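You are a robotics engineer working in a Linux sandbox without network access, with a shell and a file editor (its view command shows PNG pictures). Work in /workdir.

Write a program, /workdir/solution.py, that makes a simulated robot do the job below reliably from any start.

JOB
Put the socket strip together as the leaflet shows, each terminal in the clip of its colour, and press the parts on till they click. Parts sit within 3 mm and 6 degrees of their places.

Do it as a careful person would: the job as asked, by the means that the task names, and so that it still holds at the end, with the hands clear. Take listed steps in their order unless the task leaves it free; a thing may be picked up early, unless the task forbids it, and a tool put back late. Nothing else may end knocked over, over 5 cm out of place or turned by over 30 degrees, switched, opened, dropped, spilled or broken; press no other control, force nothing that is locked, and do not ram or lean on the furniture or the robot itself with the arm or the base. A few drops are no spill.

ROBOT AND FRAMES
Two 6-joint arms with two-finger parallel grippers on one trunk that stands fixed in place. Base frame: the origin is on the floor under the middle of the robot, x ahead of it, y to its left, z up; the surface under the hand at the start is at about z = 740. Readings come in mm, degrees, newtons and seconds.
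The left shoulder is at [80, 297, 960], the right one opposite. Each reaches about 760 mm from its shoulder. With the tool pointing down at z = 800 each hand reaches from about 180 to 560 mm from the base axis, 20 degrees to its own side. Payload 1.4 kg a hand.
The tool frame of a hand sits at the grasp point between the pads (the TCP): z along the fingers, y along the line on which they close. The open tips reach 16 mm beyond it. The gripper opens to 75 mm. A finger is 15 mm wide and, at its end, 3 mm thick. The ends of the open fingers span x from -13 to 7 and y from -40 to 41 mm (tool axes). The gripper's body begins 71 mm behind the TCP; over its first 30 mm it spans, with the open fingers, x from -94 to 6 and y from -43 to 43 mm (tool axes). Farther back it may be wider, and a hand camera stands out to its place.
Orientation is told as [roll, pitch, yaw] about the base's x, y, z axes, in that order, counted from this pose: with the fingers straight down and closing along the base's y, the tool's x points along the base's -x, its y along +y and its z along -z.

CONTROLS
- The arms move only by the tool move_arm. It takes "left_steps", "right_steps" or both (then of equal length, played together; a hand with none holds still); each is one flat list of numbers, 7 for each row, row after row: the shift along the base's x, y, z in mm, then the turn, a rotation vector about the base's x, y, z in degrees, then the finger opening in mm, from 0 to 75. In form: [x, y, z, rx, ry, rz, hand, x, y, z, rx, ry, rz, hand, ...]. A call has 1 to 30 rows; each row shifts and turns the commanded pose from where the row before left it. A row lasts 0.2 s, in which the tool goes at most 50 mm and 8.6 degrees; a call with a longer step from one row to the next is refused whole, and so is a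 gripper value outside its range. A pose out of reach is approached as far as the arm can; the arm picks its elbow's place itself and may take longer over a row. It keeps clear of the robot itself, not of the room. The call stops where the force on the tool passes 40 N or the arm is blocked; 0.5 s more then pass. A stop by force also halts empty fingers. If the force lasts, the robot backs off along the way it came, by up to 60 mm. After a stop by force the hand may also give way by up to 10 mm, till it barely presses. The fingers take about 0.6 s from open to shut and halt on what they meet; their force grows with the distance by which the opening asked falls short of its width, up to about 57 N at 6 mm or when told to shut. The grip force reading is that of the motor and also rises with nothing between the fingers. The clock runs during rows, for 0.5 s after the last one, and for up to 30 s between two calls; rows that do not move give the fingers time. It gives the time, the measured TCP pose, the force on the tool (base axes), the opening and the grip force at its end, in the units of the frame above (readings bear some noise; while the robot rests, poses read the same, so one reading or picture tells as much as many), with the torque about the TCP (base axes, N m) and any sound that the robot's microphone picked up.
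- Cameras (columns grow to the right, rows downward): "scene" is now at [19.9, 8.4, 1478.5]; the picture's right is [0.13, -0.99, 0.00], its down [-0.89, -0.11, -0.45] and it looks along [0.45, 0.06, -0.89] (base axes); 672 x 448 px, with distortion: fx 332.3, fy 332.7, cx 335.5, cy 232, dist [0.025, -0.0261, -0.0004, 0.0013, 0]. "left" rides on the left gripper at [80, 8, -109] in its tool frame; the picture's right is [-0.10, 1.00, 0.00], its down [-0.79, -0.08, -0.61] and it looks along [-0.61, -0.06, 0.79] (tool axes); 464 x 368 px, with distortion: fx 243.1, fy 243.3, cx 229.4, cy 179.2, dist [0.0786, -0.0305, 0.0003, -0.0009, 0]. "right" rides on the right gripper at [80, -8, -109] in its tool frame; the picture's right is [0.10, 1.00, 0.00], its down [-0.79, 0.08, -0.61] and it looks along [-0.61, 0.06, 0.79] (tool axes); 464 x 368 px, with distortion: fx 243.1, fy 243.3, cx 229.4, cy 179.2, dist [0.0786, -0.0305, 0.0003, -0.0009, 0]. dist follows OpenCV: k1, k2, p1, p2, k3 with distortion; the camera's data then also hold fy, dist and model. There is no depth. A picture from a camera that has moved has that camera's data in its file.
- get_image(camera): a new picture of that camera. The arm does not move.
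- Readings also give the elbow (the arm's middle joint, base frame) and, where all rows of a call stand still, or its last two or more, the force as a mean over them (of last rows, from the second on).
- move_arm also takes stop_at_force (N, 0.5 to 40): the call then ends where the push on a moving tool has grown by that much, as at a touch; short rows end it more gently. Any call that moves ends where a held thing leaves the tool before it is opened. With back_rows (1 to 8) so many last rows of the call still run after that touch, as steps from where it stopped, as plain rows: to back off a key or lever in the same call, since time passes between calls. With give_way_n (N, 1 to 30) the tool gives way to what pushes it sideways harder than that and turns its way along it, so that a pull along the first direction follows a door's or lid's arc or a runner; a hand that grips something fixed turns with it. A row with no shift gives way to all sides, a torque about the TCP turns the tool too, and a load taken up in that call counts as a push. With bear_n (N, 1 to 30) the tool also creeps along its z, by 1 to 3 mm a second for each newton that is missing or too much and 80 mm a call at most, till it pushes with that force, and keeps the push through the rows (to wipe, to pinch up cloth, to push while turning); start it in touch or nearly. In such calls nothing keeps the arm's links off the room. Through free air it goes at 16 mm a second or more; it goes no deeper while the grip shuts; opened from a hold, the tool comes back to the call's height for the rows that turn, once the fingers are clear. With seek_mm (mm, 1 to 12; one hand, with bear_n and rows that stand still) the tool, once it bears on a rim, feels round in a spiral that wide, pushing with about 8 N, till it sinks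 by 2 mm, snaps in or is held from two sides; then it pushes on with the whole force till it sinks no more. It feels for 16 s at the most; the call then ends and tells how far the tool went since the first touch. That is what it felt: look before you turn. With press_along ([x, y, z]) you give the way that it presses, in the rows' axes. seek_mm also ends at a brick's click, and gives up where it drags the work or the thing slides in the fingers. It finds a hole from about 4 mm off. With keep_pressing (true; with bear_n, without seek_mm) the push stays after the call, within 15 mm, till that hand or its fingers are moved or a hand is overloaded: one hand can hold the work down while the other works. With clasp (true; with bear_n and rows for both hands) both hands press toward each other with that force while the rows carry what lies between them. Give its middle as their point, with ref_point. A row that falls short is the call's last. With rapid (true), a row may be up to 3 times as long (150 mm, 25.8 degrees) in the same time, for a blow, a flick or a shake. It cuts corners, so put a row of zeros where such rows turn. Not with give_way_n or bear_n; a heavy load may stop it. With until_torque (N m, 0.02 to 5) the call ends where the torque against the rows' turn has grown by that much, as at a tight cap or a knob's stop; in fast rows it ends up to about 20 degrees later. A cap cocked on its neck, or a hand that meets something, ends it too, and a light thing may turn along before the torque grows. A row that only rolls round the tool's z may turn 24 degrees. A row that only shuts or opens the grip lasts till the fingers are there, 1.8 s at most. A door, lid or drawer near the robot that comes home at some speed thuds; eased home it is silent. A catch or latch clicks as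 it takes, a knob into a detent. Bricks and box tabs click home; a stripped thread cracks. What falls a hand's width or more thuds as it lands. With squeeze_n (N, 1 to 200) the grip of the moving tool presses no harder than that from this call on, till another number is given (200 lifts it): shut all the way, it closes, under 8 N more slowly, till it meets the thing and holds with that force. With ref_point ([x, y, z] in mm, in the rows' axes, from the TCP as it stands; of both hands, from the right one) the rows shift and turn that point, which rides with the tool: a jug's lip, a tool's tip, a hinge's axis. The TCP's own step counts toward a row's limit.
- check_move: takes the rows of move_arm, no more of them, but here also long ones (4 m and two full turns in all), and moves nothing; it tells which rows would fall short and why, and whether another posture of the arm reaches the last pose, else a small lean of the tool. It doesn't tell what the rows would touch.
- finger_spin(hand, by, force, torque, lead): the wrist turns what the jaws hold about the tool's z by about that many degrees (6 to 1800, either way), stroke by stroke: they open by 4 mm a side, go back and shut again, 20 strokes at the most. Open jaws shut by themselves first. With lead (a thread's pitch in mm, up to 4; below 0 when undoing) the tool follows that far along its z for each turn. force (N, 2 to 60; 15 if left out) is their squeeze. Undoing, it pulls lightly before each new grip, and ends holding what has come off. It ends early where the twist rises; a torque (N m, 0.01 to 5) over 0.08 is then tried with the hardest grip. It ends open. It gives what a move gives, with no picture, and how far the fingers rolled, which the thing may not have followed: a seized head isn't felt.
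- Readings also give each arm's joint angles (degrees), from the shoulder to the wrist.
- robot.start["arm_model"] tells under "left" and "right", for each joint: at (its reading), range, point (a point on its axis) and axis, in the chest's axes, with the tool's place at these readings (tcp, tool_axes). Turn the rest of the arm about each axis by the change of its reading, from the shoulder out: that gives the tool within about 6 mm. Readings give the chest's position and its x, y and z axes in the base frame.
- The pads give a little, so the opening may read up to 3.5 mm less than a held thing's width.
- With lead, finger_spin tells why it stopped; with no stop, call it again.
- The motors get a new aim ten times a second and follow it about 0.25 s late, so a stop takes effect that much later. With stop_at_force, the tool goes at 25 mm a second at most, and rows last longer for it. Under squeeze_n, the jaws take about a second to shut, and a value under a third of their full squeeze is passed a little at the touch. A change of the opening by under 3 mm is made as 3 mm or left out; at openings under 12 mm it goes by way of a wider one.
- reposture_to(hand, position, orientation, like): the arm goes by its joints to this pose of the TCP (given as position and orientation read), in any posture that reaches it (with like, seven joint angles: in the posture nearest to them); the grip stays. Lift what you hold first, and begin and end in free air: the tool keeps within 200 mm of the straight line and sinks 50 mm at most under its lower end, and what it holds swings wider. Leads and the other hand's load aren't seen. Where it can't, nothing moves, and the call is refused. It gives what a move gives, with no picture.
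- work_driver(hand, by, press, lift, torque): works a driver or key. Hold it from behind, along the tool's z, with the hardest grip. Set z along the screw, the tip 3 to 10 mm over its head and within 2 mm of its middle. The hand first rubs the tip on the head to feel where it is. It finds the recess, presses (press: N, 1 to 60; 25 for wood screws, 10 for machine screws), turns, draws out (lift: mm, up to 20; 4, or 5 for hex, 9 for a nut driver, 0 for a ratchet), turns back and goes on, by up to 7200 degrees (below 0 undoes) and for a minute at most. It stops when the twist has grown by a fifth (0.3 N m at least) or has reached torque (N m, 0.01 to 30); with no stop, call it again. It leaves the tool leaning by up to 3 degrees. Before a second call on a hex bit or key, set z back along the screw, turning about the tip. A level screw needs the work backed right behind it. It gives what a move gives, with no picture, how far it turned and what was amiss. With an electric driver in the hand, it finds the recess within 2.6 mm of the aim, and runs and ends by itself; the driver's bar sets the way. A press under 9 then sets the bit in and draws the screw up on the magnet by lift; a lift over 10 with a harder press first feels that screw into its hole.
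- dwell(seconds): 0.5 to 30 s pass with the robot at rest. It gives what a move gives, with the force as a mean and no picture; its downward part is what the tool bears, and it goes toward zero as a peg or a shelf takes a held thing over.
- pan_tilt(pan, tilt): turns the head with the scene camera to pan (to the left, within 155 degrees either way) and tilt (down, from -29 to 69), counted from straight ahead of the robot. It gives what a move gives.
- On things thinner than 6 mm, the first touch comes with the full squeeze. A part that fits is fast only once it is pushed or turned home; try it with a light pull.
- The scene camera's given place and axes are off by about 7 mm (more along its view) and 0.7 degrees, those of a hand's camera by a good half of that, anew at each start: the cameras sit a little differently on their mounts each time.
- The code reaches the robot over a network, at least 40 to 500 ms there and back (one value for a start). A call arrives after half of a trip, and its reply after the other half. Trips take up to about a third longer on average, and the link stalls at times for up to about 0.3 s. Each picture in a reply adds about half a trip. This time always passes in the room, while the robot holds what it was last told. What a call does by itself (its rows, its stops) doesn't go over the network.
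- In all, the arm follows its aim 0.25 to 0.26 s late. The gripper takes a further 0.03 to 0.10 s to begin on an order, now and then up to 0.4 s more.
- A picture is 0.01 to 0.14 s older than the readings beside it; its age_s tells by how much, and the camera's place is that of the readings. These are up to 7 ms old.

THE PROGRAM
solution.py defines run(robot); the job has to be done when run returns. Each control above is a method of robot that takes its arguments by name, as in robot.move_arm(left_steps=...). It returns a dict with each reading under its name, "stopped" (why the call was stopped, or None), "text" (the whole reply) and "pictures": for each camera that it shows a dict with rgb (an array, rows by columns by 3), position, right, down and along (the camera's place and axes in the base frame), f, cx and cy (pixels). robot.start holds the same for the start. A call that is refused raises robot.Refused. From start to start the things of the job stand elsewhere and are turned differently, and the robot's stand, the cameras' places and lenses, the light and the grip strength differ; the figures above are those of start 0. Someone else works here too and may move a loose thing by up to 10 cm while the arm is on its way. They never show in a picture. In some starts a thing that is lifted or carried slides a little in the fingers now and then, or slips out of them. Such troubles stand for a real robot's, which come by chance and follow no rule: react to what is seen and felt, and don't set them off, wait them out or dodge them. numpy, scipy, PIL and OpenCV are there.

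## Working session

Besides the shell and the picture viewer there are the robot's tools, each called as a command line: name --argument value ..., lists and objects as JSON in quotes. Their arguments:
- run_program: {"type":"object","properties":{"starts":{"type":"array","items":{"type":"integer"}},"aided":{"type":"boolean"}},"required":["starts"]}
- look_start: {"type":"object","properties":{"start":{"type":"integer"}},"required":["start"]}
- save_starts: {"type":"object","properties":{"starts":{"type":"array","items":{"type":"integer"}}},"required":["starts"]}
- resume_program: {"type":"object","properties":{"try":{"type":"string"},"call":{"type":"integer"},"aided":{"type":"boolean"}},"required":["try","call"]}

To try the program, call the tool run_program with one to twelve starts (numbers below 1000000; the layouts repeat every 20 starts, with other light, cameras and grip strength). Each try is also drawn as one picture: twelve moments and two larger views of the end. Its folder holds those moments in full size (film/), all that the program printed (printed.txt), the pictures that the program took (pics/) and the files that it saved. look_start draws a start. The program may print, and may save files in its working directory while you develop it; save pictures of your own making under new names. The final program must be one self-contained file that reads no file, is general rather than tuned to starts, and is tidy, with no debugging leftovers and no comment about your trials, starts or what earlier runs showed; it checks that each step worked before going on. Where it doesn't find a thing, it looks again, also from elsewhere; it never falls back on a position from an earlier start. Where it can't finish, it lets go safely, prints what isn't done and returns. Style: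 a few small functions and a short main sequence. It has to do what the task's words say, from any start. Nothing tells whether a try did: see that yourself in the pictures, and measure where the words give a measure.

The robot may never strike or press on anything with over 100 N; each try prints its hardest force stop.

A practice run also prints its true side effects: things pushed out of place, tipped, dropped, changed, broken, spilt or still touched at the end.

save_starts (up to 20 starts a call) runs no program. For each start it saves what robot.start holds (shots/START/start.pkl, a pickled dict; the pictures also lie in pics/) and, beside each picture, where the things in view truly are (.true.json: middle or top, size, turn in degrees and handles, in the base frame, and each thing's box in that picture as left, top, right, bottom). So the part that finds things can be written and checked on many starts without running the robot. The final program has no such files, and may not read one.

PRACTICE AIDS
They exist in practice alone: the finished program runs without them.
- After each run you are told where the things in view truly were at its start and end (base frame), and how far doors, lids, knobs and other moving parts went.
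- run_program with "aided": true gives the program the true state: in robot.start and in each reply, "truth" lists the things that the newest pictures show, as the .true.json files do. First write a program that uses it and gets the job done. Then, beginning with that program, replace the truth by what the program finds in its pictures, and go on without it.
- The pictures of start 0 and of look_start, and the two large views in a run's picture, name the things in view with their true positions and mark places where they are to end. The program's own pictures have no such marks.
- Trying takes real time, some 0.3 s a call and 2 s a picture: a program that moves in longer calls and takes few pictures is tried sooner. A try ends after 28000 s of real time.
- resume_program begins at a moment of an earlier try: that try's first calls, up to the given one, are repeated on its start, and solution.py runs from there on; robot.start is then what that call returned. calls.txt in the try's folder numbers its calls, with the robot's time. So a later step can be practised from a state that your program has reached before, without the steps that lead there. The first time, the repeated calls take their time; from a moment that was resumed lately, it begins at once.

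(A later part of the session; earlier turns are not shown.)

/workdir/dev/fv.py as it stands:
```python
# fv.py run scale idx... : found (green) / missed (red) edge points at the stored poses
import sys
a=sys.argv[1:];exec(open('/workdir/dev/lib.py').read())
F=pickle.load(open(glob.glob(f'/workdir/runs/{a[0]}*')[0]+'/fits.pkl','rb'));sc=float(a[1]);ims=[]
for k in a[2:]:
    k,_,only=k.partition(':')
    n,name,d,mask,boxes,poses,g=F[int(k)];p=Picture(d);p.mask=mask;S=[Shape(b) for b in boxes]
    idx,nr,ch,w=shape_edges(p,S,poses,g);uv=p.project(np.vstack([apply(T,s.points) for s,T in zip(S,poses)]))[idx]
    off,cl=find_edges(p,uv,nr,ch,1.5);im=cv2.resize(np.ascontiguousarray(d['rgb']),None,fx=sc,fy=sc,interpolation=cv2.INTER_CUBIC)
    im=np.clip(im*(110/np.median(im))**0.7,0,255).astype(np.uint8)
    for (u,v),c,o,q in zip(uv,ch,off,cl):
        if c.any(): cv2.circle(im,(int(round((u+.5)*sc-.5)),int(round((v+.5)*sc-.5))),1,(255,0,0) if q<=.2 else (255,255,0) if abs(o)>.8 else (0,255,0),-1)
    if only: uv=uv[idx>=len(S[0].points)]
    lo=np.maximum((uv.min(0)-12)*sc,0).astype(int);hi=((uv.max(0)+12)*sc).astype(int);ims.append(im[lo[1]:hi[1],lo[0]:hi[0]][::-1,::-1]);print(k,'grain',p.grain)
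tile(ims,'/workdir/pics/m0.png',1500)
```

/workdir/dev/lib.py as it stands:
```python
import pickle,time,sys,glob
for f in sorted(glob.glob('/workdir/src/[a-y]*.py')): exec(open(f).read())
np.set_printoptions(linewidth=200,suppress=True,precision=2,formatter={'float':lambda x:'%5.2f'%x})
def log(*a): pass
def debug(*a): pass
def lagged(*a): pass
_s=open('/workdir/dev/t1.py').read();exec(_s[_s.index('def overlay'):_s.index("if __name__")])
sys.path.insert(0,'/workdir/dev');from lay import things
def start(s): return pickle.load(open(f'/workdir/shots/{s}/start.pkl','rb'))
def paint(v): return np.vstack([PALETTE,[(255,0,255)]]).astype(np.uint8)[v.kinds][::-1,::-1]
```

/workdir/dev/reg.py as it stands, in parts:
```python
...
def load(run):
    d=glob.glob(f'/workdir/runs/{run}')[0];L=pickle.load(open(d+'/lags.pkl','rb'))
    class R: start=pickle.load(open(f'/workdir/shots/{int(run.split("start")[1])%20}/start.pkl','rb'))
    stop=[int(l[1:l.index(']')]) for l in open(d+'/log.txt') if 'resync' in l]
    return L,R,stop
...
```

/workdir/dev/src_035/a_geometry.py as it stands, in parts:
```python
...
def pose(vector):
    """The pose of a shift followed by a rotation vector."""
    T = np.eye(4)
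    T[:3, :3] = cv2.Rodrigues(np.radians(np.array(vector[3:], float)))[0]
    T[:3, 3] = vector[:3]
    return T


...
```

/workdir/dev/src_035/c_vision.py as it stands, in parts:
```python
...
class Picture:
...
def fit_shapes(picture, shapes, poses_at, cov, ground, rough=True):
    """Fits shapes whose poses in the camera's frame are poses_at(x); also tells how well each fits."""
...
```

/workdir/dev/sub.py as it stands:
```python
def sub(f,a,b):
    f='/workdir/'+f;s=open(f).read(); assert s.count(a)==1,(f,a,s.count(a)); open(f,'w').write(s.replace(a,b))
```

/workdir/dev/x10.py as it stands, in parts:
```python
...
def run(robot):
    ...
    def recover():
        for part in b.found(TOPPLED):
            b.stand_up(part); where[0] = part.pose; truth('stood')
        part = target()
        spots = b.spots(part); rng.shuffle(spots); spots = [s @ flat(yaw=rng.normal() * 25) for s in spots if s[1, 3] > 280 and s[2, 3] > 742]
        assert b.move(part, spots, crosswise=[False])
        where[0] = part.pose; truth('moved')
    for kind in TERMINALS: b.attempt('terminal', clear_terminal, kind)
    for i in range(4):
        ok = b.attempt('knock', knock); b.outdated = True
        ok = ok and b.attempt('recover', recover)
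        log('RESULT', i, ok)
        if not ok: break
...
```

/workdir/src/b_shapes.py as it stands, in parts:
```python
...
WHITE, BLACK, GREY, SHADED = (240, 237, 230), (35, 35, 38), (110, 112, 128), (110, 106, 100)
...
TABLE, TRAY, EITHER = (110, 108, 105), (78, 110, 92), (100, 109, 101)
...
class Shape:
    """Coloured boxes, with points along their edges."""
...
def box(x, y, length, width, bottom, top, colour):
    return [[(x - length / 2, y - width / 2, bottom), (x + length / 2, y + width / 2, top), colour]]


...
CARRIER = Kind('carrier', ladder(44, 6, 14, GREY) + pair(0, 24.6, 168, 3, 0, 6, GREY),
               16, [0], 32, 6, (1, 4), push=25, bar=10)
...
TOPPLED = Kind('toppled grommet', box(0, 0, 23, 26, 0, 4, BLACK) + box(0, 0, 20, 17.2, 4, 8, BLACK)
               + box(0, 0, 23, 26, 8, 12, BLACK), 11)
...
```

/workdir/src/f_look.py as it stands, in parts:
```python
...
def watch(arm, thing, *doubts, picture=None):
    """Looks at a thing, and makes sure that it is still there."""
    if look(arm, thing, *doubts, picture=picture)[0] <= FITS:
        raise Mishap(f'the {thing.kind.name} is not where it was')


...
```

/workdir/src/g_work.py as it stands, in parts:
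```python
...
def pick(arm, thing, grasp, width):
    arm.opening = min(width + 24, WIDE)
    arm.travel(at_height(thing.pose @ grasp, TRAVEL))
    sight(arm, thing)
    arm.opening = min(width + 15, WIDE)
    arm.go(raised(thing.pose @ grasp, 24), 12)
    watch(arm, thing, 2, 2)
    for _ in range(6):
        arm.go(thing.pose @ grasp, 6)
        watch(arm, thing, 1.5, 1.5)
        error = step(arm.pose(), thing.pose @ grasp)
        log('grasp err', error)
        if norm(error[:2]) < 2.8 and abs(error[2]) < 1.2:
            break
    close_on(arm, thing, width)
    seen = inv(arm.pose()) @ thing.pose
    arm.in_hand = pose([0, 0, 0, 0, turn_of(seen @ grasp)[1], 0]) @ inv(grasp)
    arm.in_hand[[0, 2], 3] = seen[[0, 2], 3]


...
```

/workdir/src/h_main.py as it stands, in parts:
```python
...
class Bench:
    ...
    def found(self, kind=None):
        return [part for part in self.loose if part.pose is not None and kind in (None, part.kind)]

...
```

```bash
cd /workdir; for s in 3 12; do echo == $s; sed -n '/TRUTH knocked/,$p' runs/037_start$s/log.txt | grep -v "   fit" | grep -v "survey [hcrs]" | grep -v "grasp err" | cut -c1-170 | head -70; done
```

```text
== 3
[108] TRUTH knocked ([478.0, 371.0, 756.0], -88.0, 0) ([483.0, 264.0, 750.0], -117.0, 90) est ('g', array([465., 278.]), -88) ('g', array([462., 364.]), -90)
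[112] survey grommet 0.91 [462.14 363.7  744.  ] -90.00
[112] survey grommet 0.89 [462.13 254.51 744.  ] -120.00
[112] === move grommet left 3.00 [462.13 254.51] [487.5 395. ] [ -0. -15. -30.]
[114] MISHAP recover the toppled grommet lies at another angle
[114] === move toppled grommet left 8.00 [467.88 262.16] [430.5 254.8] [  0.   -40.   -88.56]
[116] groove 0.52009827
[116] MISHAP recover the toppled grommet lies at another angle
[116] === move toppled grommet left 4.00 [467.72 258.46] [465. 260.] [  0.   -15.     1.57]
[127] closed 22.60 23.0
[133] === move toppled grommet left 8.00 [465. 260.] [438.  232.3] [ -0. -40.  30.]
[136] groove 1.0160002
[141] closed 25.00 26.0
[148] TRUTH stood ([478.0, 371.0, 756.0], -88.0, 0) ([451.0, 245.0, 756.0], -59.0, 0) est ('g', array([435., 238.]), 120) ('g', array([462., 364.]), -90)
[148] === move grommet left 3.00 [435.  237.5] [472.5 290. ] [  0. -15.  30.]
[156] closed 11.00 12.0
[163] TRUTH moved ([478.0, 371.0, 756.0], -88.0, 0) ([488.0, 294.0, 756.0], -75.0, 0) est ('g', array([472., 290.]), 104) ('g', array([462., 364.]), -90)
[163] RESULT 0 True
[172] TRUTH knocked ([478.0, 371.0, 756.0], -88.0, 0) ([483.0, 310.0, 750.0], -48.0, 90) est ('g', array([473., 290.]), 104) ('g', array([462., 364.]), -90)
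[176] survey grommet 0.89 [462.14 363.7  744.  ] -90.00
[176] survey grommet 0.88 [462.13 300.59 744.  ] -105.00
[176] === move grommet left 3.00 [462.13 300.59] [480. 425.] [ -0. -15. -15.]
[178] MISHAP recover the toppled grommet lies at another angle
[178] === move toppled grommet left 4.00 [469.36 307.7 ] [472.5 305. ] [  0.   -15.    14.71]
[187] closed 22.60 23.0
[193] === move toppled grommet left 8.00 [472.5 305. ] [430.5 307.3] [ -0. -40.  30.]
[196] groove 0.3235323
[196] MISHAP recover the toppled grommet lies at another angle
[196] === move toppled grommet left 7.00 [475.72 308.03] [405.  357.5] [ -0.   -15.   -59.62]
[203] closed 22.60 23.0
[209] === move toppled grommet left 8.00 [405.  357.5] [430.5 292.3] [ -0. -40.  30.]
[212] groove 1.088668
[216] MISHAP recover the toppled grommet is not where it was
[220] survey grommet 0.90 [464.49 361.67 744.  ] -90.00
[220] survey toppled grommet 0.88 [407.29 350.33 744.  ] -150.00
[220] === move toppled grommet left 7.00 [407.29 350.33] [405. 350.] [  0. -15. -60.]
[227] closed 22.70 23.0
[233] === move toppled grommet left 8.00 [405. 350.] [408.  344.8] [ -0. -40.  30.]
[236] groove 0.30557612
[236] MISHAP recover the toppled grommet lies at another angle
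[236] === move toppled grommet left 7.00 [407.09 352.75] [405. 350.] [  0.   -15.   120.66]
[243] closed 22.60 23.0
[249] === move toppled grommet left 8.00 [405. 350.] [408.  344.8] [ -0. -40.  30.]
[252] groove 1.0629364
[256] MISHAP recover the toppled grommet is not where it was
[260] survey grommet 0.90 [462.14 363.71 744.  ] -90.00
[260] survey toppled grommet 0.87 [402.43 347.64 744.  ] -150.00
[260] === move toppled grommet left 7.00 [402.43 347.64] [405. 350.] [  0. -15. -60.]
[267] closed 22.60 23.0
[273] === move toppled grommet left 8.00 [405. 350.] [408.  344.8] [ -0. -40.  30.]
[276] groove 0.4092118
[276] MISHAP recover the toppled grommet lies at another angle
[276] === move toppled grommet left 7.00 [409.74 352.51] [405. 350.] [  0.   -15.   119.74]
[283] closed 22.40 23.0
[289] === move toppled grommet left 8.00 [405. 350.] [408.  344.8] [ -0. -40.  30.]
[292] groove 1.0918446
[296] MISHAP recover the toppled grommet is not where it was
[300] survey grommet 0.90 [462.14 363.71 744.  ] -90.00
[300] survey toppled grommet 0.88 [404.89 347.64 744.  ] -150.00
[300] === move toppled grommet left 7.00 [404.89 347.64] [405. 350.] [  0. -15. -60.]
[307] closed 22.40 23.0
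[313] === move toppled grommet left 8.00 [405. 350.] [408.  344.8] [ -0. -40.  30.]
[316] groove 0.3734165
[316] MISHAP recover the toppled grommet lies at another angle
[316] === move toppled grommet left 7.00 [407.84 351.95] [405. 350.] [  0.   -15.   119.84]
[323] closed 22.40 23.0
[329] === move toppled grommet left 8.00 [405. 350.] [408.  344.8] [ -0. -40.  30.]
[332] groove 1.0477366
[336] WIDER (10, 4, 0.2) [0.44] [0.56]
[338] MISHAP recover the toppled grommet is not where it was
== 12
[110] TRUTH knocked ([459.0, 525.0, 750.0], -69.0, 90) ([443.0, 419.0, 756.0], -99.0, 0) est ('g', array([445., 428.]), -90) ('g', array([460., 520.]), -98)
[114] survey grommet 0.87 [457.2  529.64 744.  ] -120.00
[114] survey grommet 0.85 [445.08 427.81 744.  ] -105.00
[114] === move grommet left 3.00 [457.2  529.64] [435. 395.] [ -0. -15. -30.]
[116] MISHAP recover the toppled grommet lies at another angle
[116] === move toppled grommet left 9.52 [462.3  536.91] [468.  532.3] [  0.   -40.    81.74]
[118] groove 0.19698039
[118] MISHAP recover the toppled grommet lies at another angle
[118] === move toppled grommet left 7.02 [463.97 538.28] [465.  537.5] [ -0.   -15.    -8.29]
[125] closed 22.50 23.0
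[131] === move toppled grommet left 9.53 [465.  537.5] [468.  532.3] [ -0. -40.  30.]
[134] groove 1.1193768
[140] MISHAP recover the toppled grommet is not where it was
[144] survey toppled grommet 0.85 [463.83 540.15 744.  ] -150.00
[144] survey grommet 0.85 [444.99 428.26 744.  ] -90.00
[144] === move toppled grommet left 7.05 [463.83 540.15] [465.  537.5] [  0. -15. 120.]
[157] closed 22.40 23.0
[163] === move toppled grommet left 9.54 [465.  537.5] [468.  532.3] [ -0. -40.  30.]
[166] groove 0.16026741
[166] MISHAP recover the toppled grommet lies at another angle
[166] === move toppled grommet left 7.61 [468.85 539.33] [472.5 537.5] [  0.   -15.   120.08]
[173] closed 22.40 23.0
[179] === move toppled grommet left 9.86 [472.5 537.5] [475.5 532.3] [ -0. -40.  30.]
[182] groove 1.2351316
[187] closed 25.00 26.0
[194] TRUTH stood ([467.0, 526.0, 756.0], 119.0, 0) ([443.0, 418.0, 756.0], -98.0, 0) est ('g', array([445., 428.]), -90) ('g', array([472., 538.]), 120)
[194] === move grommet left 3.00 [472.5 537.5] [390.  492.5] [  0. -15.  30.]
[204] closed 11.10 12.0
[211] TRUTH moved ([384.0, 482.0, 756.0], 77.0, 0) ([443.0, 418.0, 756.0], -98.0, 0) est ('g', array([445., 428.]), -90) ('g', array([390., 492.]), 78)
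[211] RESULT 0 True
[220] TRUTH knocked ([380.0, 465.0, 750.0], -101.0, 90) ([443.0, 418.0, 756.0], -98.0, 0) est ('g', array([445., 428.]), -90) ('g', array([389., 492.]), 78)
[224] survey grommet 0.85 [379.59 469.01 744.  ] -120.00
[224] survey grommet 0.83 [445.09 427.82 744.  ] -105.00
[224] === move grommet left 3.00 [379.59 469.01] [382.5 462.5] [ -0. -15. -30.]
[226] MISHAP recover the toppled grommet lies at another angle
[226] === move toppled grommet left 8.00 [386.46 475.15] [393.  472.3] [  0.   -40.    78.12]
[228] groove 1.1722097
[233] closed 24.80 26.0
[240] TRUTH stood ([384.0, 469.0, 756.0], 119.0, 0) ([443.0, 418.0, 756.0], -98.0, 0) est ('g', array([445., 428.]), -105) ('g', array([390., 478.]), 120)
[240] === move grommet left 3.00 [390.  477.5] [457.5 567.5] [  0. -15.  30.]
[248] closed 11.30 12.0
[255] TRUTH moved ([452.0, 557.0, 756.0], 93.0, 0) ([443.0, 418.0, 756.0], -98.0, 0) est ('g', array([445., 428.]), -105) ('g', array([458., 568.]), 94)
[255] RESULT 1 True
[264] TRUTH knocked ([451.0, 574.0, 750.0], 167.0, 90) ([443.0, 418.0, 756.0], -98.0, 0) est ('g', array([445., 428.]), -105) ('g', array([458., 567.]), 94)
[268] survey grommet 0.84 [445.07 427.82 744.  ] -105.00
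[268] survey grommet 0.71 [449.94 432.72 744.  ] -90.00
[268] === move grommet left 3.00 [449.94 432.72] [487.5 470. ] [ -0. -15.  -0.]
[275] closed 11.10 12.0
[282] TRUTH moved ([451.0, 574.0, 750.0], 126.0, 90) ([481.0, 460.0, 756.0], -116.0, 0) est ('g', array([488., 470.]), -115) ('g', array([445., 428.]), -105)
[282] RESULT 2 True
[291] TRUTH knocked ([451.0, 574.0, 750.0], 125.0, 90) ([473.0, 445.0, 750.0], 66.0, 90) est ('g', array([489., 469.]), -115) ('g', array([445., 428.]), -105)
[295] survey grommet 0.86 [471.75 449.61 744.  ] -120.00
[295] survey grommet 0.74 [476.6  452.04 744.  ] -120.00
[295] === move grommet left 3.00 [476.6  452.04] [405. 485.] [ -0. -15. -30.]
[297] MISHAP recover the toppled grommet lies at another angle
[297] === move toppled grommet left 7.00 [482.54 453.14] [480.  492.5] [  0.   -15.   -25.19]
[304] closed 22.50 23.0
[310] === move toppled grommet left 8.00 [480.  492.5] [483.  487.3] [ -0. -40.  30.]
[313] groove 0.20993309
[313] MISHAP recover the toppled grommet lies at another angle
[313] === move toppled grommet left 7.00 [480.29 495.34] [480.  492.5] [  0.   -15.   120.69]
[320] closed 22.50 23.0
[326] === move toppled grommet left 8.00 [480.  492.5] [483.  487.3] [ -0. -40.  30.]
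[329] groove 1.0912044
[333] WIDER (10, 4, 0.2) [0.54] [0.85]
[334] closed 24.90 26.0
[341] TRUTH stood ([452.0, 575.0, 750.0], 126.0, 90) ([472.0, 483.0, 756.0], -60.0, 0) est ('g', array([480., 492.]), 120) ('g', array([472., 450.]), -120)
[341] === move grommet left 3.00 [480.  492.5] [435. 395.] [  0. -15.  30.]
[349] closed 11.20 12.0
[356] TRUTH moved ([452.0, 575.0, 750.0], 120.0, 90) ([425.0, 387.0, 756.0], -100.0, 0) est ('g', array([435., 395.]), 81) ('g', array([472., 450.]), -120)
```

```bash
cd /workdir; grep -n "^\[21[2-6]\]\|^\[33[2-8]\]" runs/037_start3/log.txt | cut -c1-190 | tail -22;  grep "^\[13[6-9]\]\|^\[140\]" runs/037_start12/log.txt | cut -c1-190
```

```text
303:[212] groove 1.088668
304:[214]    fit 181 toppled grommet [-0.04  0.09 -0.07  0.04  0.03  0.06 -0.45 -0.52  0.    0.   -0.   -0.02] score [0.81] [66.]
305:[216]    fit 182 toppled grommet [-0.08 -0.36  0.11 -0.28 -0.02 -0.1  -0.83 -0.6  -0.    0.    0.    0.42] score [0.42] [63.]
306:[216]    fit 183 toppled grommet [ -0.01  -0.46   0.26  -0.42  -0.07  -0.02 -11.48  -1.36  -0.     0.     0.     2.3 ] score [0.47] [64.]
307:[216] MISHAP recover the toppled grommet is not where it was
478:[332]    fit 290 toppled grommet [ 0.01 -0.1   0.06 -0.11  0.03 -0.11  1.41 -0.62 -0.   -0.    0.   -0.1 ] score [0.83] [66.]
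479:[332]    fit 291 toppled grommet [-0.01  0.02  0.06  0.16  0.02  0.52  1.78  1.17 -0.    0.    0.   -8.97] score [0.45] [63.]
480:[332]    fit 292 toppled grommet [-0.    0.07  0.1   0.04 -0.   -1.05  1.12  0.07  0.   -0.   -0.   12.67] score [0.16] [64.]
481:[332]    fit 293 toppled grommet [ 0.05 -0.11  0.08 -0.09 -0.02 -0.43  3.1   2.65 -0.   -0.    0.    9.12] score [0.83] [66.]
482:[332]    fit 294 toppled grommet [ 0.02 -0.12  0.08 -0.09  0.03 -0.06  2.5  -0.19 -0.   -0.    0.   -0.09] score [0.83] [66.]
483:[332]    fit 295 toppled grommet [  0.02  -0.16   0.11  -0.01   0.08   1.8    2.55  -2.23  -0.     0.     0.   -26.64] score [0.81] [66.]
484:[332]    fit 296 toppled grommet [-0.    0.35  0.04  0.08 -0.03 -0.13  1.9   4.66  0.   -0.    0.    4.06] score [0.37] [64.]
485:[332]    fit 297 toppled grommet [ 0.01 -0.08  0.03 -0.12  0.03 -0.15  0.7  -0.21 -0.   -0.    0.    0.69] score [0.83] [66.]
486:[332] groove 1.0477366
487:[334]    fit 298 toppled grommet [ 0.03  0.05 -0.06  0.01 -0.02  0.12 -0.04  0.44  0.    0.    0.    0.02] score [0.82] [66.]
488:[336]    fit 299 toppled grommet [-0.15 -0.2  -0.15 -0.21 -0.09 -0.15 -1.66 -0.48 -0.    0.   -0.    0.31] score [0.44] [64.]
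489:[336]    fit 300 toppled grommet [-0.02 -0.15  0.07 -0.15 -0.03  0.11 -8.45 -0.43 -0.    0.    0.    0.28] score [0.56] [64.]
490:[336] WIDER (10, 4, 0.2) [0.44] [0.56]
491:[336] grasp err [-7.54 -5.3  -1.33  0.06  0.07 -0.1 ]
492:[338]    fit 301 toppled grommet [ 0.09 -0.11  0.46 -0.07 -0.01  0.05  1.48 -0.    0.    0.    0.    0.14] score [0.44] [61.]
493:[338]    fit 302 toppled grommet [ 0.01 -0.06  0.08 -0.11  0.02  0.07  8.01 -0.84 -0.    0.    0.   -0.33] score [0.46] [61.]
494:[338] MISHAP recover the toppled grommet is not where it was
[136]    fit 102 toppled grommet [-0.01 -0.08 -0.04 -0.11 -0.04  0.16 -0.38  0.13 -0.    0.    0.   -0.02] score [0.86] [66.]
[138]    fit 103 toppled grommet [ 0.   -0.17 -0.09 -0.03 -0.07 -0.17 -0.56  0.06 -0.   -0.   -0.    0.6 ] score [0.5] [63.]
[138]    fit 104 toppled grommet [-0.01 -0.14  0.06 -0.09 -0.04 -0.02  0.03  0.23 -0.    0.    0.    1.55] score [0.46] [63.]
[138] grasp err [-0.81 -0.55 -1.65 -0.14  0.06  0.78]
[140]    fit 105 toppled grommet [ 0.01 -0.09 -0.01 -0.01 -0.06 -0.14 -0.15  0.14 -0.   -0.   -0.    0.54] score [0.44] [63.]
[140]    fit 106 toppled grommet [-0.   -0.11  0.01 -0.   -0.03 -0.03 -0.5   0.29 -0.    0.   -0.    1.14] score [0.45] [63.]
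[140] MISHAP recover the toppled grommet is not where it was
```

```bash
cd /workdir; python dev/fv.py 037_start3 5 181 182 299 >/dev/null; cp pics/m0.png pics/m1.png; python dev/fv.py 037_start12 5 102 103 105 > /dev/null; python - <<'E'
import cv2,numpy as np
a,b=cv2.imread('pics/m1.png'),cv2.imread('pics/m0.png');w=max(a.shape[1],b.shape[1])
cv2.imwrite('pics/m0.png',np.vstack([np.pad(x,((0,0),(0,w-x.shape[1]),(0,0))) for x in (a,b)]))
E
```

```text
(no output)
```

View /workdir/pics/m0.png

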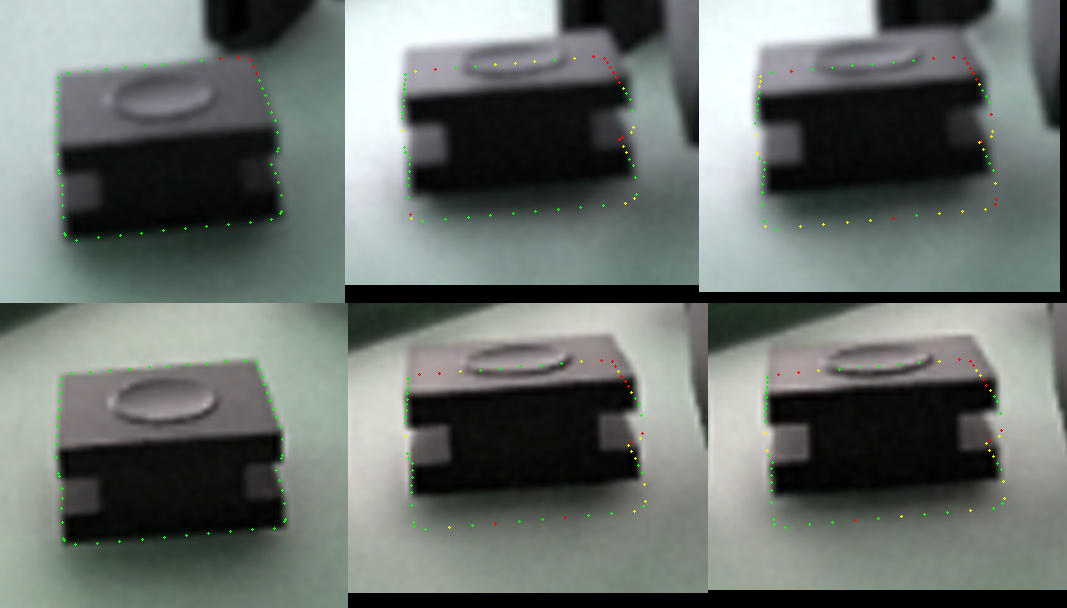

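```bash
cd /workdir; python - <<'E'
import pickle,numpy as np
np.set_printoptions(precision=2,suppress=True,linewidth=200)
for r,ns in (('037_start3',[135,137,139,211,213,215,331,333,335,337]),('037_start12',[133,135,137,139,181,183,185,227,229,231,328,330,332])):
    c={n:o for n,_,_,o in pickle.load(open(f'runs/{r}/calls.pkl','rb'))};L={l['n']:l for l in pickle.load(open(f'runs/{r}/lags.pkl','rb'))}
    for n in ns:
        o=c[n]
        if n in L: print(r,n,o['left_position'],o['left_orientation'],o['left_wrist_force'],o['left_wrist_torque'],'q',L[n]['q'].round(),'lag',L[n]['lag'],'way',L[n]['way'].astype(int))
E
grep "^\[140\]\|^\[138\]" runs/037_start3/log.txt; grep "^\[186\]\|^\[232\]\|^\[333\]" runs/037_start12/log.txt
```

```text
037_start3 135 [469.6, 253.9, 848.2] [-1.3, -40.5, 29.2] [-3.0, 1.6, 1.2] [-0.05, -0.08, -0.08] q [ 13.  19. 120.   8. 115.  34.] lag [ 0.14  1.1  -0.34  0.87  0.59  0.9 ] way [ 1  1 -1  1  1  1]
037_start3 137 [467.2, 257.3, 786.5] [-0.7, -39.8, 29.4] [0.6, -0.7, 3.0] [0.1, 0.07, -0.02] q [ 13.  28. 124.  -4. 115.  34.] lag [-0.44  1.18  0.72 -1.29 -0.9   0.59] way [-1  1  1 -1 -1  1]
037_start3 139 [467.6, 257.4, 763.8] [-1.2, -40.1, 29.8] [-0.1, 0.5, 2.1] [0.1, 0.08, -0.02] q [ 13.  32. 125. -10. 115.  35.] lag [-0.34  1.39  0.51 -1.   -0.99  0.54] way [-1  1  1 -1 -1  1]
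037_start3 211 [407.3, 356.3, 851.1] [-1.4, -40.8, 29.2] [3.9, -1.3, -0.4] [0.0, 0.05, 0.09] q [ -5.   4. 139.  -2. 104.  19.] lag [-0.08 -0.79  0.82 -0.99 -0.12 -0.52] way [-1 -1  1 -1 -1 -1]
037_start3 213 [407.5, 356.1, 788.5] [-0.8, -40.6, 28.9] [0.1, 0.4, 2.3] [-0.02, 0.11, -0.06] q [ -4.  17. 143. -19. 105.  19.] lag [ 0.5   1.09  0.34 -0.32  1.3   1.08] way [ 1  1  1 -1  1  1]
037_start3 215 [406.6, 355.4, 764.5] [-1.0, -40.3, 29.4] [0.6, 1.5, 3.0] [0.0, 0.11, -0.06] q [ -4.  23. 144. -25. 105.  19.] lag [ 0.62  1.19  0.49 -0.95  1.3   0.61] way [ 1  1  1 -1  1  1]
037_start3 331 [406.8, 347.7, 849.6] [-0.4, -40.8, 28.2] [3.0, 2.1, 0.1] [-0.02, 0.1, -0.02] q [ -3.   4. 139.  -1. 106.  20.] lag [ 0.34 -1.28  1.23 -1.35  0.61  0.79] way [ 1 -1  1 -1  1  1]
037_start3 333 [407.8, 349.1, 789.4] [-0.7, -40.6, 28.8] [0.3, -1.5, 3.1] [0.06, 0.09, -0.01] q [ -3.  17. 143. -18. 106.  20.] lag [-0.38  0.88  1.09 -1.31 -0.84  0.51] way [-1  1  1 -1 -1  1]
037_start3 335 [406.7, 350.5, 766.0] [-0.6, -40.7, 28.7] [1.1, -1.6, 3.0] [0.03, 0.04, 0.06] q [ -3.  22. 144. -25. 106.  20.] lag [-0.24  1.17  0.9  -1.3  -0.82 -0.87] way [-1  1  1 -1 -1 -1]
037_start3 337 [398.7, 344.2, 765.2] [0.0, -40.5, 28.2] [3.2, 1.2, -3.2] [-0.01, 0.1, -0.04] q [ -2.  22. 146. -25. 107.  21.] lag [ 0.36 -0.85  0.84 -1.4   0.46  0.74] way [ 1 -1  1 -1  1  1]
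037_start12 133 [444.9, 522.6, 846.2] [1.8, -39.9, 26.1] [5.1, 1.0, -1.5] [-0.04, 0.09, 0.07] q [-30.  22. 117.   1.  89.  -3.] lag [-0.25 -1.25  0.51 -0.6  -0.6  -0.79] way [-1 -1  1 -1 -1 -1]
037_start12 135 [448.2, 521.1, 786.8] [2.1, -39.2, 26.5] [0.2, 0.3, 3.0] [-0.06, 0.06, -0.05] q [-29.  31. 120. -10.  90.  -2.] lag [ 0.24  1.2   0.7  -1.27  0.61  0.35] way [ 1  1  1 -1  1  1]
037_start12 137 [448.1, 522.0, 763.6] [2.4, -39.5, 26.0] [-0.5, 1.3, 2.5] [-0.1, 0.07, 0.01] q [-29.  35. 120. -15.  90.  -3.] lag [ 0.33  1.37  0.59 -0.82  0.71 -0.56] way [ 1  1  1 -1  1 -1]
037_start12 139 [446.9, 521.3, 762.2] [2.2, -39.5, 26.4] [-0.1, -0.2, 1.6] [-0.02, 0.09, -0.05] q [-29.  35. 121. -16.  90.  -2.] lag [ 0.46  1.41  0.42 -0.42  1.19  1.13] way [ 1  1  1 -1  1  1]
037_start12 181 [455.4, 522.7, 847.8] [2.8, -39.8, 24.7] [3.3, 2.6, -1.1] [-0.06, 0.06, -0.06] q [-29.  23. 115.   2.  90.  -3.] lag [ 0.3  -1.51  1.11 -1.12  0.48  0.81] way [ 1 -1  1 -1  1  1]
037_start12 183 [457.6, 519.5, 786.3] [3.0, -39.4, 25.3] [-0.6, 0.6, 2.3] [-0.05, 0.12, -0.06] q [-28.  32. 118. -10.  91.  -2.] lag [ 0.03  1.02  0.57 -0.72  0.23  0.54] way [ 1  1  1 -1  1  1]
037_start12 185 [455.2, 521.1, 763.9] [2.7, -39.1, 25.5] [0.4, 0.2, 2.5] [-0.08, 0.09, 0.04] q [-29.  36. 118. -14.  91.  -3.] lag [-0.45  1.4   0.75 -1.42 -0.9  -0.66] way [-1  1  1 -1 -1 -1]
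037_start12 227 [372.1, 451.7, 844.0] [4.0, -39.3, 72.0] [-5.6, 0.2, -0.3] [-0.08, -0.03, -0.04] q [-15.  13. 126.  20. 125.  52.] lag [ 0.38  1.03 -0.74  0.71  0.44  0.93] way [ 1  1 -1  1  1  1]
037_start12 229 [374.8, 450.8, 786.1] [4.1, -38.7, 72.4] [0.4, 0.9, 1.9] [0.06, 0.12, 0.0] q [-15.  23. 129.   8. 124.  53.] lag [ 0.34  0.93  1.11 -1.82 -0.93  0.36] way [ 1  1  1 -1 -1  1]
037_start12 231 [375.3, 448.9, 763.0] [3.5, -38.9, 72.6] [-0.2, 1.5, 1.3] [0.01, 0.09, -0.01] q [-15.  27. 130.   2. 124.  53.] lag [ 0.02  1.16  0.87 -1.39 -0.89  0.27] way [ 1  1  1 -1 -1  1]
037_start12 328 [457.0, 476.9, 844.8] [3.0, -39.1, 24.4] [4.5, 0.7, -0.3] [-0.03, 0.1, -0.08] q [-23.  21. 119.   1.  94.   1.] lag [ 0.2  -1.39  0.89 -1.25  0.56  0.86] way [ 1 -1  1 -1  1  1]
037_start12 330 [458.7, 476.9, 786.7] [3.1, -39.1, 24.7] [-0.1, -0.2, 1.8] [-0.07, 0.09, -0.05] q [-22.  30. 122. -11.  95.   2.] lag [ 0.23  1.32  0.52 -1.12  0.17  0.37] way [ 1  1  1 -1  1  1]
037_start12 332 [457.9, 478.8, 763.5] [3.0, -39.2, 24.9] [0.3, -1.1, 2.0] [-0.01, 0.04, 0.08] q [-23.  34. 123. -16.  94.   2.] lag [-0.46  1.38  0.65 -0.99 -1.15 -0.7 ] way [-1  1  1 -1 -1 -1]
[138]    fit 107 toppled grommet [-0.03  0.11 -0.03  0.03  0.03  0.03 -0.37 -0.15  0.    0.    0.   -0.11] score [0.83] [65.]
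[140]    fit 108 toppled grommet [ 0.01  0.15 -0.09  0.05 -0.01 -0.02 -0.12  0.29  0.   -0.    0.    0.07] score [0.83] [62.]
[140] grasp err [ 1.02  0.4   0.58 -0.19 -0.25  0.01]
[186]    fit 147 toppled grommet [-0.    0.1  -0.12  0.06 -0.02 -0.02 -0.26 -0.01  0.    0.   -0.    0.16] score [0.85] [63.]
[186] grasp err [ 0.35  1.16  0.06  0.15 -0.56  0.17]
[232]    fit 192 toppled grommet [-0.02  0.   -0.08  0.02 -0.04 -0.07 -0.26  0.22 -0.   -0.   -0.   -0.07] score [0.85] [63.]
[232] grasp err [-0.75  0.91 -0.9  -0.04 -0.25  0.06]
[333]    fit 283 toppled grommet [ 0.   -0.2  -0.2  -0.05 -0.06 -0.11 -1.06  0.21 -0.    0.   -0.    0.5 ] score [0.54] [64.]
[333]    fit 284 toppled grommet [-0.    0.02 -0.   -0.01 -0.01  0.02 -0.16  0.55  0.    0.    0.    0.16] score [0.85] [62.]
[333] WIDER (10, 4, 0.2) [0.54] [0.85]
[333] grasp err [ 0.46  0.41  0.04 -0.12 -0.29 -0.19]
```

```bash
cd /workdir; cat > dev/lg7.py <<'E'
exec(open('/workdir/dev/lib.py').read())
def shp(c): return Shape(box(0,0,23,26,0,4,BLACK)+box(0,0,20,17.2,4,8,BLACK)+(box(0,0,23,26,8,12,BLACK) if c is None else box(0,0,23,26,8,12,c)))
S=[shp(None),shp((55,55,58)),shp((75,75,80))]
rng=np.random.default_rng(0);R=[]
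for r in ('036_start3','036_start12','037_start3','037_start12'):
    F=pickle.load(open(f'runs/{r}/fits.pkl','rb'));last={}
    for f in F:
        if f[1]=='toppled grommet': last[f[0]]=f
    for n,name,d,mask,boxes,poses,g in last.values():
        p=Picture(d);p.mask=mask;T=poses[0];el=np.degrees(np.arcsin(inv(T)[2,3]/norm(T[:3,3])))
        if el>30 and n%3: continue
        out=[]
        for sh in S:
            at=T
            x,cov,fo,ex=fit_shapes(p,[sh],lambda x:[at@pose(x)],np.diag([3,3,3,.3,.3,2])**2.,TRAY)
            out.append(fo[0]/(ex[0]+3))
        R.append([el]+out)
        if el<30: print(r,n,int(el),np.array(out))
R=np.array(R);print(R[R[:,0]>30].mean(0),R[R[:,0]>30].min(0))
E
python dev/lg7.py
```

```text
037_start3 138 26 [ 0.83  0.51  0.43]
037_start3 140 18 [ 0.83  0.54  0.46]
037_start3 214 26 [ 0.81  0.62  0.55]
037_start3 216 20 [ 0.53  0.46  0.40]
037_start3 254 26 [ 0.79  0.64  0.56]
037_start3 256 19 [ 0.47  0.56  0.47]
037_start3 294 26 [ 0.79  0.63  0.55]
037_start3 296 21 [ 0.51  0.47  0.43]
037_start3 334 27 [ 0.82  0.64  0.56]
037_start3 336 20 [ 0.40  0.55  0.44]
037_start3 338 18 [ 0.50  0.58  0.50]
037_start12 136 26 [ 0.86  0.54  0.61]
037_start12 138 18 [ 0.56  0.60  0.52]
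037_start12 140 18 [ 0.46  0.64  0.55]
037_start12 184 26 [ 0.86  0.63  0.52]
037_start12 186 19 [ 0.85  0.58  0.52]
037_start12 230 27 [ 0.86  0.64  0.62]
037_start12 232 18 [ 0.85  0.58  0.54]
037_start12 331 26 [ 0.86  0.63  0.57]
037_start12 333 18 [ 0.28  0.56  0.48]
[50.79  0.82  0.71  0.69] [41.32  0.50  0.43  0.48]
```

```bash
cd /workdir; python - <<'E'
exec(open('dev/sub.py').read())
sub('src/g_work.py','''        watch(arm, thing, 1.5, 1.5)
''','''        if thing.kind is not TOPPLED:    # seen from so low, it merges with its shadow
            watch(arm, thing, 1.5, 1.5)
''')
sub('dev/x10.py',"s[1, 3] > 280 and s[2, 3] > 742]","s[1, 3] > 280 and s[2, 3] > 742 and abs(s[1, 3] - b.found(CARRIER)[0].pose[1, 3]) < 70]")
sub('dev/x10.py',"for i in range(4)","for i in range(3)")
E
dev/build.sh x10.py
```

```text
(no output)
```

run_program --starts '[3,7,11,19]' --aided true

```text
start 3: the program ran to its end; ended at 641 s after 311 calls; force stops 0; side effects: none; picture: runs/038_start3/film.png
truly, at the start (base frame, mm): socket housing middle [503.0, 50.0, 759.0], turned -59.0 degrees; cable grommet middle [478.0, 371.0, 756.0], turned -88.0 degrees; cable grommet middle [482.0, 281.0, 756.0], turned -88.0 degrees; brown terminal middle [413.0, 253.0, 752.0], turned -88.0 degrees; green terminal middle [407.0, 393.0, 752.0], turned -88.0 degrees; blue terminal middle [410.0, 323.0, 752.0], turned -88.0 degrees; carrier frame middle [585.0, 331.0, 751.0], turned -88.0 degrees; socket module middle [478.0, -164.0, 759.0], turned -99.0 degrees; socket module middle [453.0, -322.0, 759.0], turned -99.0 degrees; switch module middle [465.0, -243.0, 757.0], turned -99.0 degrees; switch rocker middle [393.0, -191.0, 750.0], turned -99.0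 degrees; switch rocker middle [380.0, -270.0, 750.0], turned -99.0 degrees; cover frame middle [559.0, -258.0, 750.0], turned -99.0 degrees; green module tray middle [485.0, -247.0, 746.0], turned -99.0 degrees; green terminal tray middle [510.0, 327.0, 746.0], turned -88.0 degrees
truly, at the end (base frame, mm): socket housing middle [512.0, 37.0, 759.0], turned -59.0 degrees; cable grommet middle [478.0, 371.0, 756.0], turned -87.0 degrees; cable grommet middle [479.0, 281.0, 756.0], turned 85.0 degrees; brown terminal middle [487.0, 80.0, 753.0], turned -58.0 degrees; green terminal middle [512.0, 37.0, 753.0], turned -59.0 degrees; blue terminal middle [538.0, -6.0, 753.0], turned -58.0 degrees; carrier frame middle [585.0, 330.0, 751.0], turned -87.0 degrees; socket module middle [478.0, -164.0, 759.0], turned -99.0 degrees; socket module middle [453.0, -322.0, 759.0], turned -99.0 degrees; switch module middle [465.0, -243.0, 757.0], turned -99.0 degrees; switch rocker middle [393.0, -191.0, 750.0], turned -99.0 degrees; switch rocker middle [380.0, -270.0, 750.0], turned -99.0 degrees; cover frame middle [559.0, -258.0, 750.0], turned -99.0 degrees; green terminal tray middle [509.0, 327.0, 746.0], turned -87.0 degrees; socket leaflet middle [780.0, 60.0, 873.0], turned -90.0 degrees; green module tray middle [485.0, -247.0, 746.0], turned -99.0 degrees
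terminal: the brown terminal is not where it was
recover: the toppled grommet lies at another angle
recover: the toppled grommet lies at another angle
recover: the toppled grommet lies at another angle
recover: the toppled grommet lies at another angle
recover: the toppled grommet lies at another angle

start 7: the program ran to its end; ended at 607 s after 254 calls; force stops 0; side effects: none; picture: runs/038_start7/film.png
truly, at the start (base frame, mm): socket housing middle [437.0, 85.0, 759.0], turned -95.0 degrees; cable grommet middle [371.0, 409.0, 756.0], turned -85.0 degrees; cable grommet middle [379.0, 320.0, 756.0], turned -85.0 degrees; brown terminal middle [311.0, 289.0, 752.0], turned -85.0 degrees; green terminal middle [299.0, 428.0, 752.0], turned -85.0 degrees; blue terminal middle [305.0, 358.0, 752.0], turned -85.0 degrees; carrier frame middle [513.0, 360.0, 751.0], turned -83.0 degrees; socket module middle [369.0, -134.0, 759.0], turned -83.0 degrees; socket module middle [390.0, -293.0, 759.0], turned -83.0 degrees; switch module middle [379.0, -213.0, 757.0], turned -83.0 degrees; switch rocker middle [295.0, -184.0, 750.0], turned -83.0 degrees; switch rocker middle [305.0, -263.0, 750.0], turned -83.0 degrees; cover frame middle [474.0, -201.0, 750.0], turned -83.0 degrees; green terminal tray middle [405.0, 367.0, 746.0], turned -85.0 degrees; green module tray middle [399.0, -211.0, 746.0], turned -83.0 degrees; socket leaflet middle [680.0, 60.0, 873.0], turned -90.0 degrees
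truly, at the end (base frame, mm): socket housing middle [444.0, 76.0, 759.0], turned -94.0 degrees; cable grommet middle [371.0, 409.0, 756.0], turned -85.0 degrees; cable grommet middle [383.0, 372.0, 756.0], turned -86.0 degrees; brown terminal middle [448.0, 126.0, 753.0], turned -93.0 degrees; green terminal middle [444.0, 76.0, 753.0], turned -95.0 degrees; blue terminal middle [441.0, 26.0, 753.0], turned -95.0 degrees; carrier frame middle [514.0, 363.0, 751.0], turned -82.0 degrees; socket module middle [369.0, -134.0, 759.0], turned -83.0 degrees; socket module middle [390.0, -293.0, 759.0], turned -83.0 degrees; switch module middle [379.0, -213.0, 757.0], turned -83.0 degrees; switch rocker middle [295.0, -184.0, 750.0], turned -83.0 degrees; switch rocker middle [305.0, -263.0, 750.0], turned -83.0 degrees; cover frame middle [474.0, -201.0, 750.0], turned -83.0 degrees; green terminal tray middle [405.0, 367.0, 746.0], turned -85.0 degrees; spray rose middle [540.0, -555.0, 754.0], turned -90.0 degrees; green module tray middle [399.0, -211.0, 746.0], turned -83.0 degrees
knock: the grommet is not where it was
recover: the toppled grommet lies at another angle
recover: the toppled grommet lies at another angle
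recover: the toppled grommet lies at another angle
recover: the toppled grommet lies at another angle

start 11: the program ran to its end; ended at 521 s after 256 calls; force stops 0; side effects: none; picture: runs/038_start11/film.png
truly, at the start (base frame, mm): socket housing middle [528.0, 155.0, 759.0], turned -99.0 degrees; cable grommet middle [498.0, 475.0, 756.0], turned -76.0 degrees; cable grommet middle [519.0, 387.0, 756.0], turned -76.0 degrees; brown terminal middle [458.0, 346.0, 752.0], turned -76.0 degrees; green terminal middle [424.0, 482.0, 752.0], turned -76.0 degrees; blue terminal middle [441.0, 414.0, 752.0], turned -76.0 degrees; carrier frame middle [611.0, 456.0, 751.0], turned -76.0 degrees; socket module middle [540.0, -28.0, 759.0], turned -89.0 degrees; socket module middle [543.0, -187.0, 759.0], turned -89.0 degrees; switch module middle [542.0, -107.0, 757.0], turned -89.0 degrees; switch rocker middle [461.0, -69.0, 750.0], turned -89.0 degrees; switch rocker middle [463.0, -149.0, 750.0], turned -89.0 degrees; cover frame middle [616.0, -97.0, 750.0], turned -88.0 degrees; green terminal tray middle [538.0, 438.0, 746.0], turned -76.0 degrees; spray rose middle [690.0, -455.0, 754.0], turned -90.0 degrees
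truly, at the end (base frame, mm): socket housing middle [456.0, 140.0, 759.0], turned -90.0 degrees; cable grommet middle [531.0, 423.0, 757.0], turned 154.0 degrees; cable grommet middle [506.0, 390.0, 756.0], turned 58.0 degrees; brown terminal middle [456.0, 190.0, 753.0], turned -89.0 degrees; green terminal middle [456.0, 140.0, 753.0], turned -90.0 degrees; blue terminal middle [456.0, 90.0, 753.0], turned -91.0 degrees; carrier frame middle [613.0, 454.0, 751.0], turned -77.0 degrees; socket module middle [540.0, -28.0, 759.0], turned -89.0 degrees; socket module middle [543.0, -187.0, 759.0], turned -89.0 degrees; switch module middle [542.0, -107.0, 757.0], turned -89.0 degrees; switch rocker middle [461.0, -69.0, 750.0], turned -89.0 degrees; switch rocker middle [463.0, -149.0, 750.0], turned -89.0 degrees; cover frame middle [616.0, -97.0, 750.0], turned -88.0 degrees; green terminal tray middle [540.0, 437.0, 746.0], turned -77.0 degrees; socket leaflet middle [830.0, 160.0, 873.0], turned -90.0 degrees
recover: the toppled grommet lies at another angle
recover: the grommet lies at another angle
recover: the toppled grommet lies at another angle
recover: the toppled grommet is not where it was

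start 19: the program ran to its end; ended at 675 s after 336 calls; force stops 0; side effects: none; picture: runs/038_start19/film.png
truly, at the start (base frame, mm): socket housing middle [436.0, 167.0, 759.0], turned -114.0 degrees; cable grommet middle [396.0, 521.0, 756.0], turned -93.0 degrees; cable grommet middle [391.0, 431.0, 756.0], turned -93.0 degrees; brown terminal middle [319.0, 411.0, 752.0], turned -93.0 degrees; green terminal middle [327.0, 550.0, 752.0], turned -93.0 degrees; blue terminal middle [323.0, 480.0, 752.0], turned -93.0 degrees; carrier frame middle [498.0, 470.0, 751.0], turned -93.0 degrees; socket module middle [415.0, -59.0, 759.0], turned -96.0 degrees; socket module middle [399.0, -218.0, 759.0], turned -96.0 degrees; switch module middle [407.0, -138.0, 757.0], turned -96.0 degrees; switch rocker middle [332.0, -90.0, 750.0], turned -96.0 degrees; switch rocker middle [323.0, -170.0, 750.0], turned -96.0 degrees; cover frame middle [501.0, -148.0, 750.0], turned -96.0 degrees; green module tray middle [427.0, -140.0, 746.0], turned -96.0 degrees; green terminal tray middle [423.0, 475.0, 746.0], turned -93.0 degrees
truly, at the end (base frame, mm): socket housing middle [445.0, 175.0, 759.0], turned -114.0 degrees; cable grommet middle [384.0, 521.0, 756.0], turned 80.0 degrees; cable grommet middle [390.0, 414.0, 750.0], turned -122.0 degrees; brown terminal middle [465.0, 221.0, 753.0], turned -113.0 degrees; green terminal middle [445.0, 175.0, 753.0], turned -114.0 degrees; blue terminal middle [425.0, 130.0, 753.0], turned -114.0 degrees; carrier frame middle [498.0, 470.0, 751.0], turned -93.0 degrees; socket module middle [415.0, -59.0, 759.0], turned -96.0 degrees; socket module middle [399.0, -218.0, 759.0], turned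 -96.0 degrees; switch module middle [407.0, -138.0, 757.0], turned -96.0 degrees; switch rocker middle [332.0, -90.0, 750.0], turned -96.0 degrees; switch rocker middle [323.0, -170.0, 750.0], turned -96.0 degrees; cover frame middle [501.0, -148.0, 750.0], turned -96.0 degrees; green terminal tray middle [423.0, 474.0, 746.0], turned -93.0 degrees; spray rose middle [590.0, -455.0, 754.0], turned -90.0 degrees; swirl ring middle [590.0, -530.0, 754.0], turned -90.0 degrees
recover: the toppled grommet lies at another angle
recover: the toppled grommet lies at another angle
recover: the toppled grommet lies at another angle
recover: the toppled grommet lies at another angle
recover: the toppled grommet lies at another angle
recover: the toppled grommet lies at another angle
```

```bash
cd /workdir; for s in 3 7 11 19; do echo == $s; grep "TRUTH stood\|RESULT\|groove\|!!\|not where\|missed" runs/038_start$s/log.txt | cut -c1-130; done
```

```text
== 3
[15] MISHAP terminal the brown terminal is not where it was
[41] !! snap None
[90] !! snap None
[141] !! snap None
[164] groove 0.5855508
[181] groove 0.96915424
[192] TRUTH stood ([478.0, 371.0, 756.0], -87.0, 0) ([453.0, 257.0, 756.0], -60.0, 0) est ('g', array([435., 252.]), 120) ('g', ar
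[207] RESULT 0 True
[238] groove 1.0242158
[249] TRUTH stood ([478.0, 371.0, 756.0], -88.0, 0) ([453.0, 325.0, 756.0], 119.0, 0) est ('g', array([435., 320.]), 120) ('g', ar
[264] RESULT 1 True
[281] groove 0.5197943
[283] groove 1.10491
[294] TRUTH stood ([478.0, 371.0, 756.0], -87.0, 0) ([442.0, 291.0, 756.0], 120.0, 0) est ('g', array([428., 290.]), 120) ('g', ar
[311] RESULT 2 True
== 7
[34] !! snap None
[63] !! snap None
[92] !! snap None
[103] MISHAP knock the grommet is not where it was
[123] groove 0.19859308
[125] groove 0.9917929
[136] TRUTH stood ([371.0, 409.0, 756.0], -85.0, 0) ([432.0, 382.0, 756.0], -60.0, 0) est ('g', array([362., 405.]), -90) ('g', ar
[151] RESULT 0 True
[181] groove 1.0146462
[192] TRUTH stood ([371.0, 409.0, 756.0], -85.0, 0) ([365.0, 272.0, 756.0], -60.0, 0) est ('g', array([362., 405.]), -90) ('g', ar
[207] RESULT 1 True
[224] groove 0.9879571
[235] TRUTH stood ([371.0, 409.0, 756.0], -85.0, 0) ([410.0, 340.0, 756.0], -60.0, 0) est ('g', array([362., 403.]), -90) ('g', ar
[254] RESULT 2 True
== 11
[49] !! snap None
[78] !! snap None
[109] !! snap None
[132] groove 1.0989136
[145] TRUTH stood ([501.0, 462.0, 756.0], -61.0, 0) ([519.0, 387.0, 756.0], -76.0, 0) est ('g', array([488., 470.]), 120) ('g', ar
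[160] RESULT 0 True
[189] RESULT 1 True
[220] MISHAP recover the toppled grommet is not where it was
[226] groove 0.9848697
[241] TRUTH stood ([531.0, 423.0, 757.0], 154.0, 90) ([483.0, 451.0, 756.0], 111.0, 0) est ('g', array([511., 449.]), -180) ('g', 
[256] RESULT 2 True
== 19
[65] !! snap None
[100] !! snap None
[129] !! snap None
[165] groove 0.3012468
[180] groove 1.1669707
[191] TRUTH stood ([392.0, 510.0, 756.0], -62.0, 0) ([391.0, 431.0, 756.0], -93.0, 0) est ('g', array([398., 522.]), 120) ('g', ar
[206] RESULT 0 True
[236] groove 0.31658828
[251] groove 1.173944
[263] TRUTH stood ([384.0, 458.0, 756.0], -60.0, 0) ([390.0, 414.0, 750.0], -125.0, 90) est ('g', array([390., 470.]), 120) ('g', 
[278] RESULT 1 True
[295] groove 0.19301121
[310] groove 1.1667726
[321] TRUTH stood ([415.0, 533.0, 756.0], 119.0, 0) ([390.0, 414.0, 750.0], -123.0, 90) est ('g', array([420., 545.]), 120) ('g', 
[336] RESULT 2 True
```

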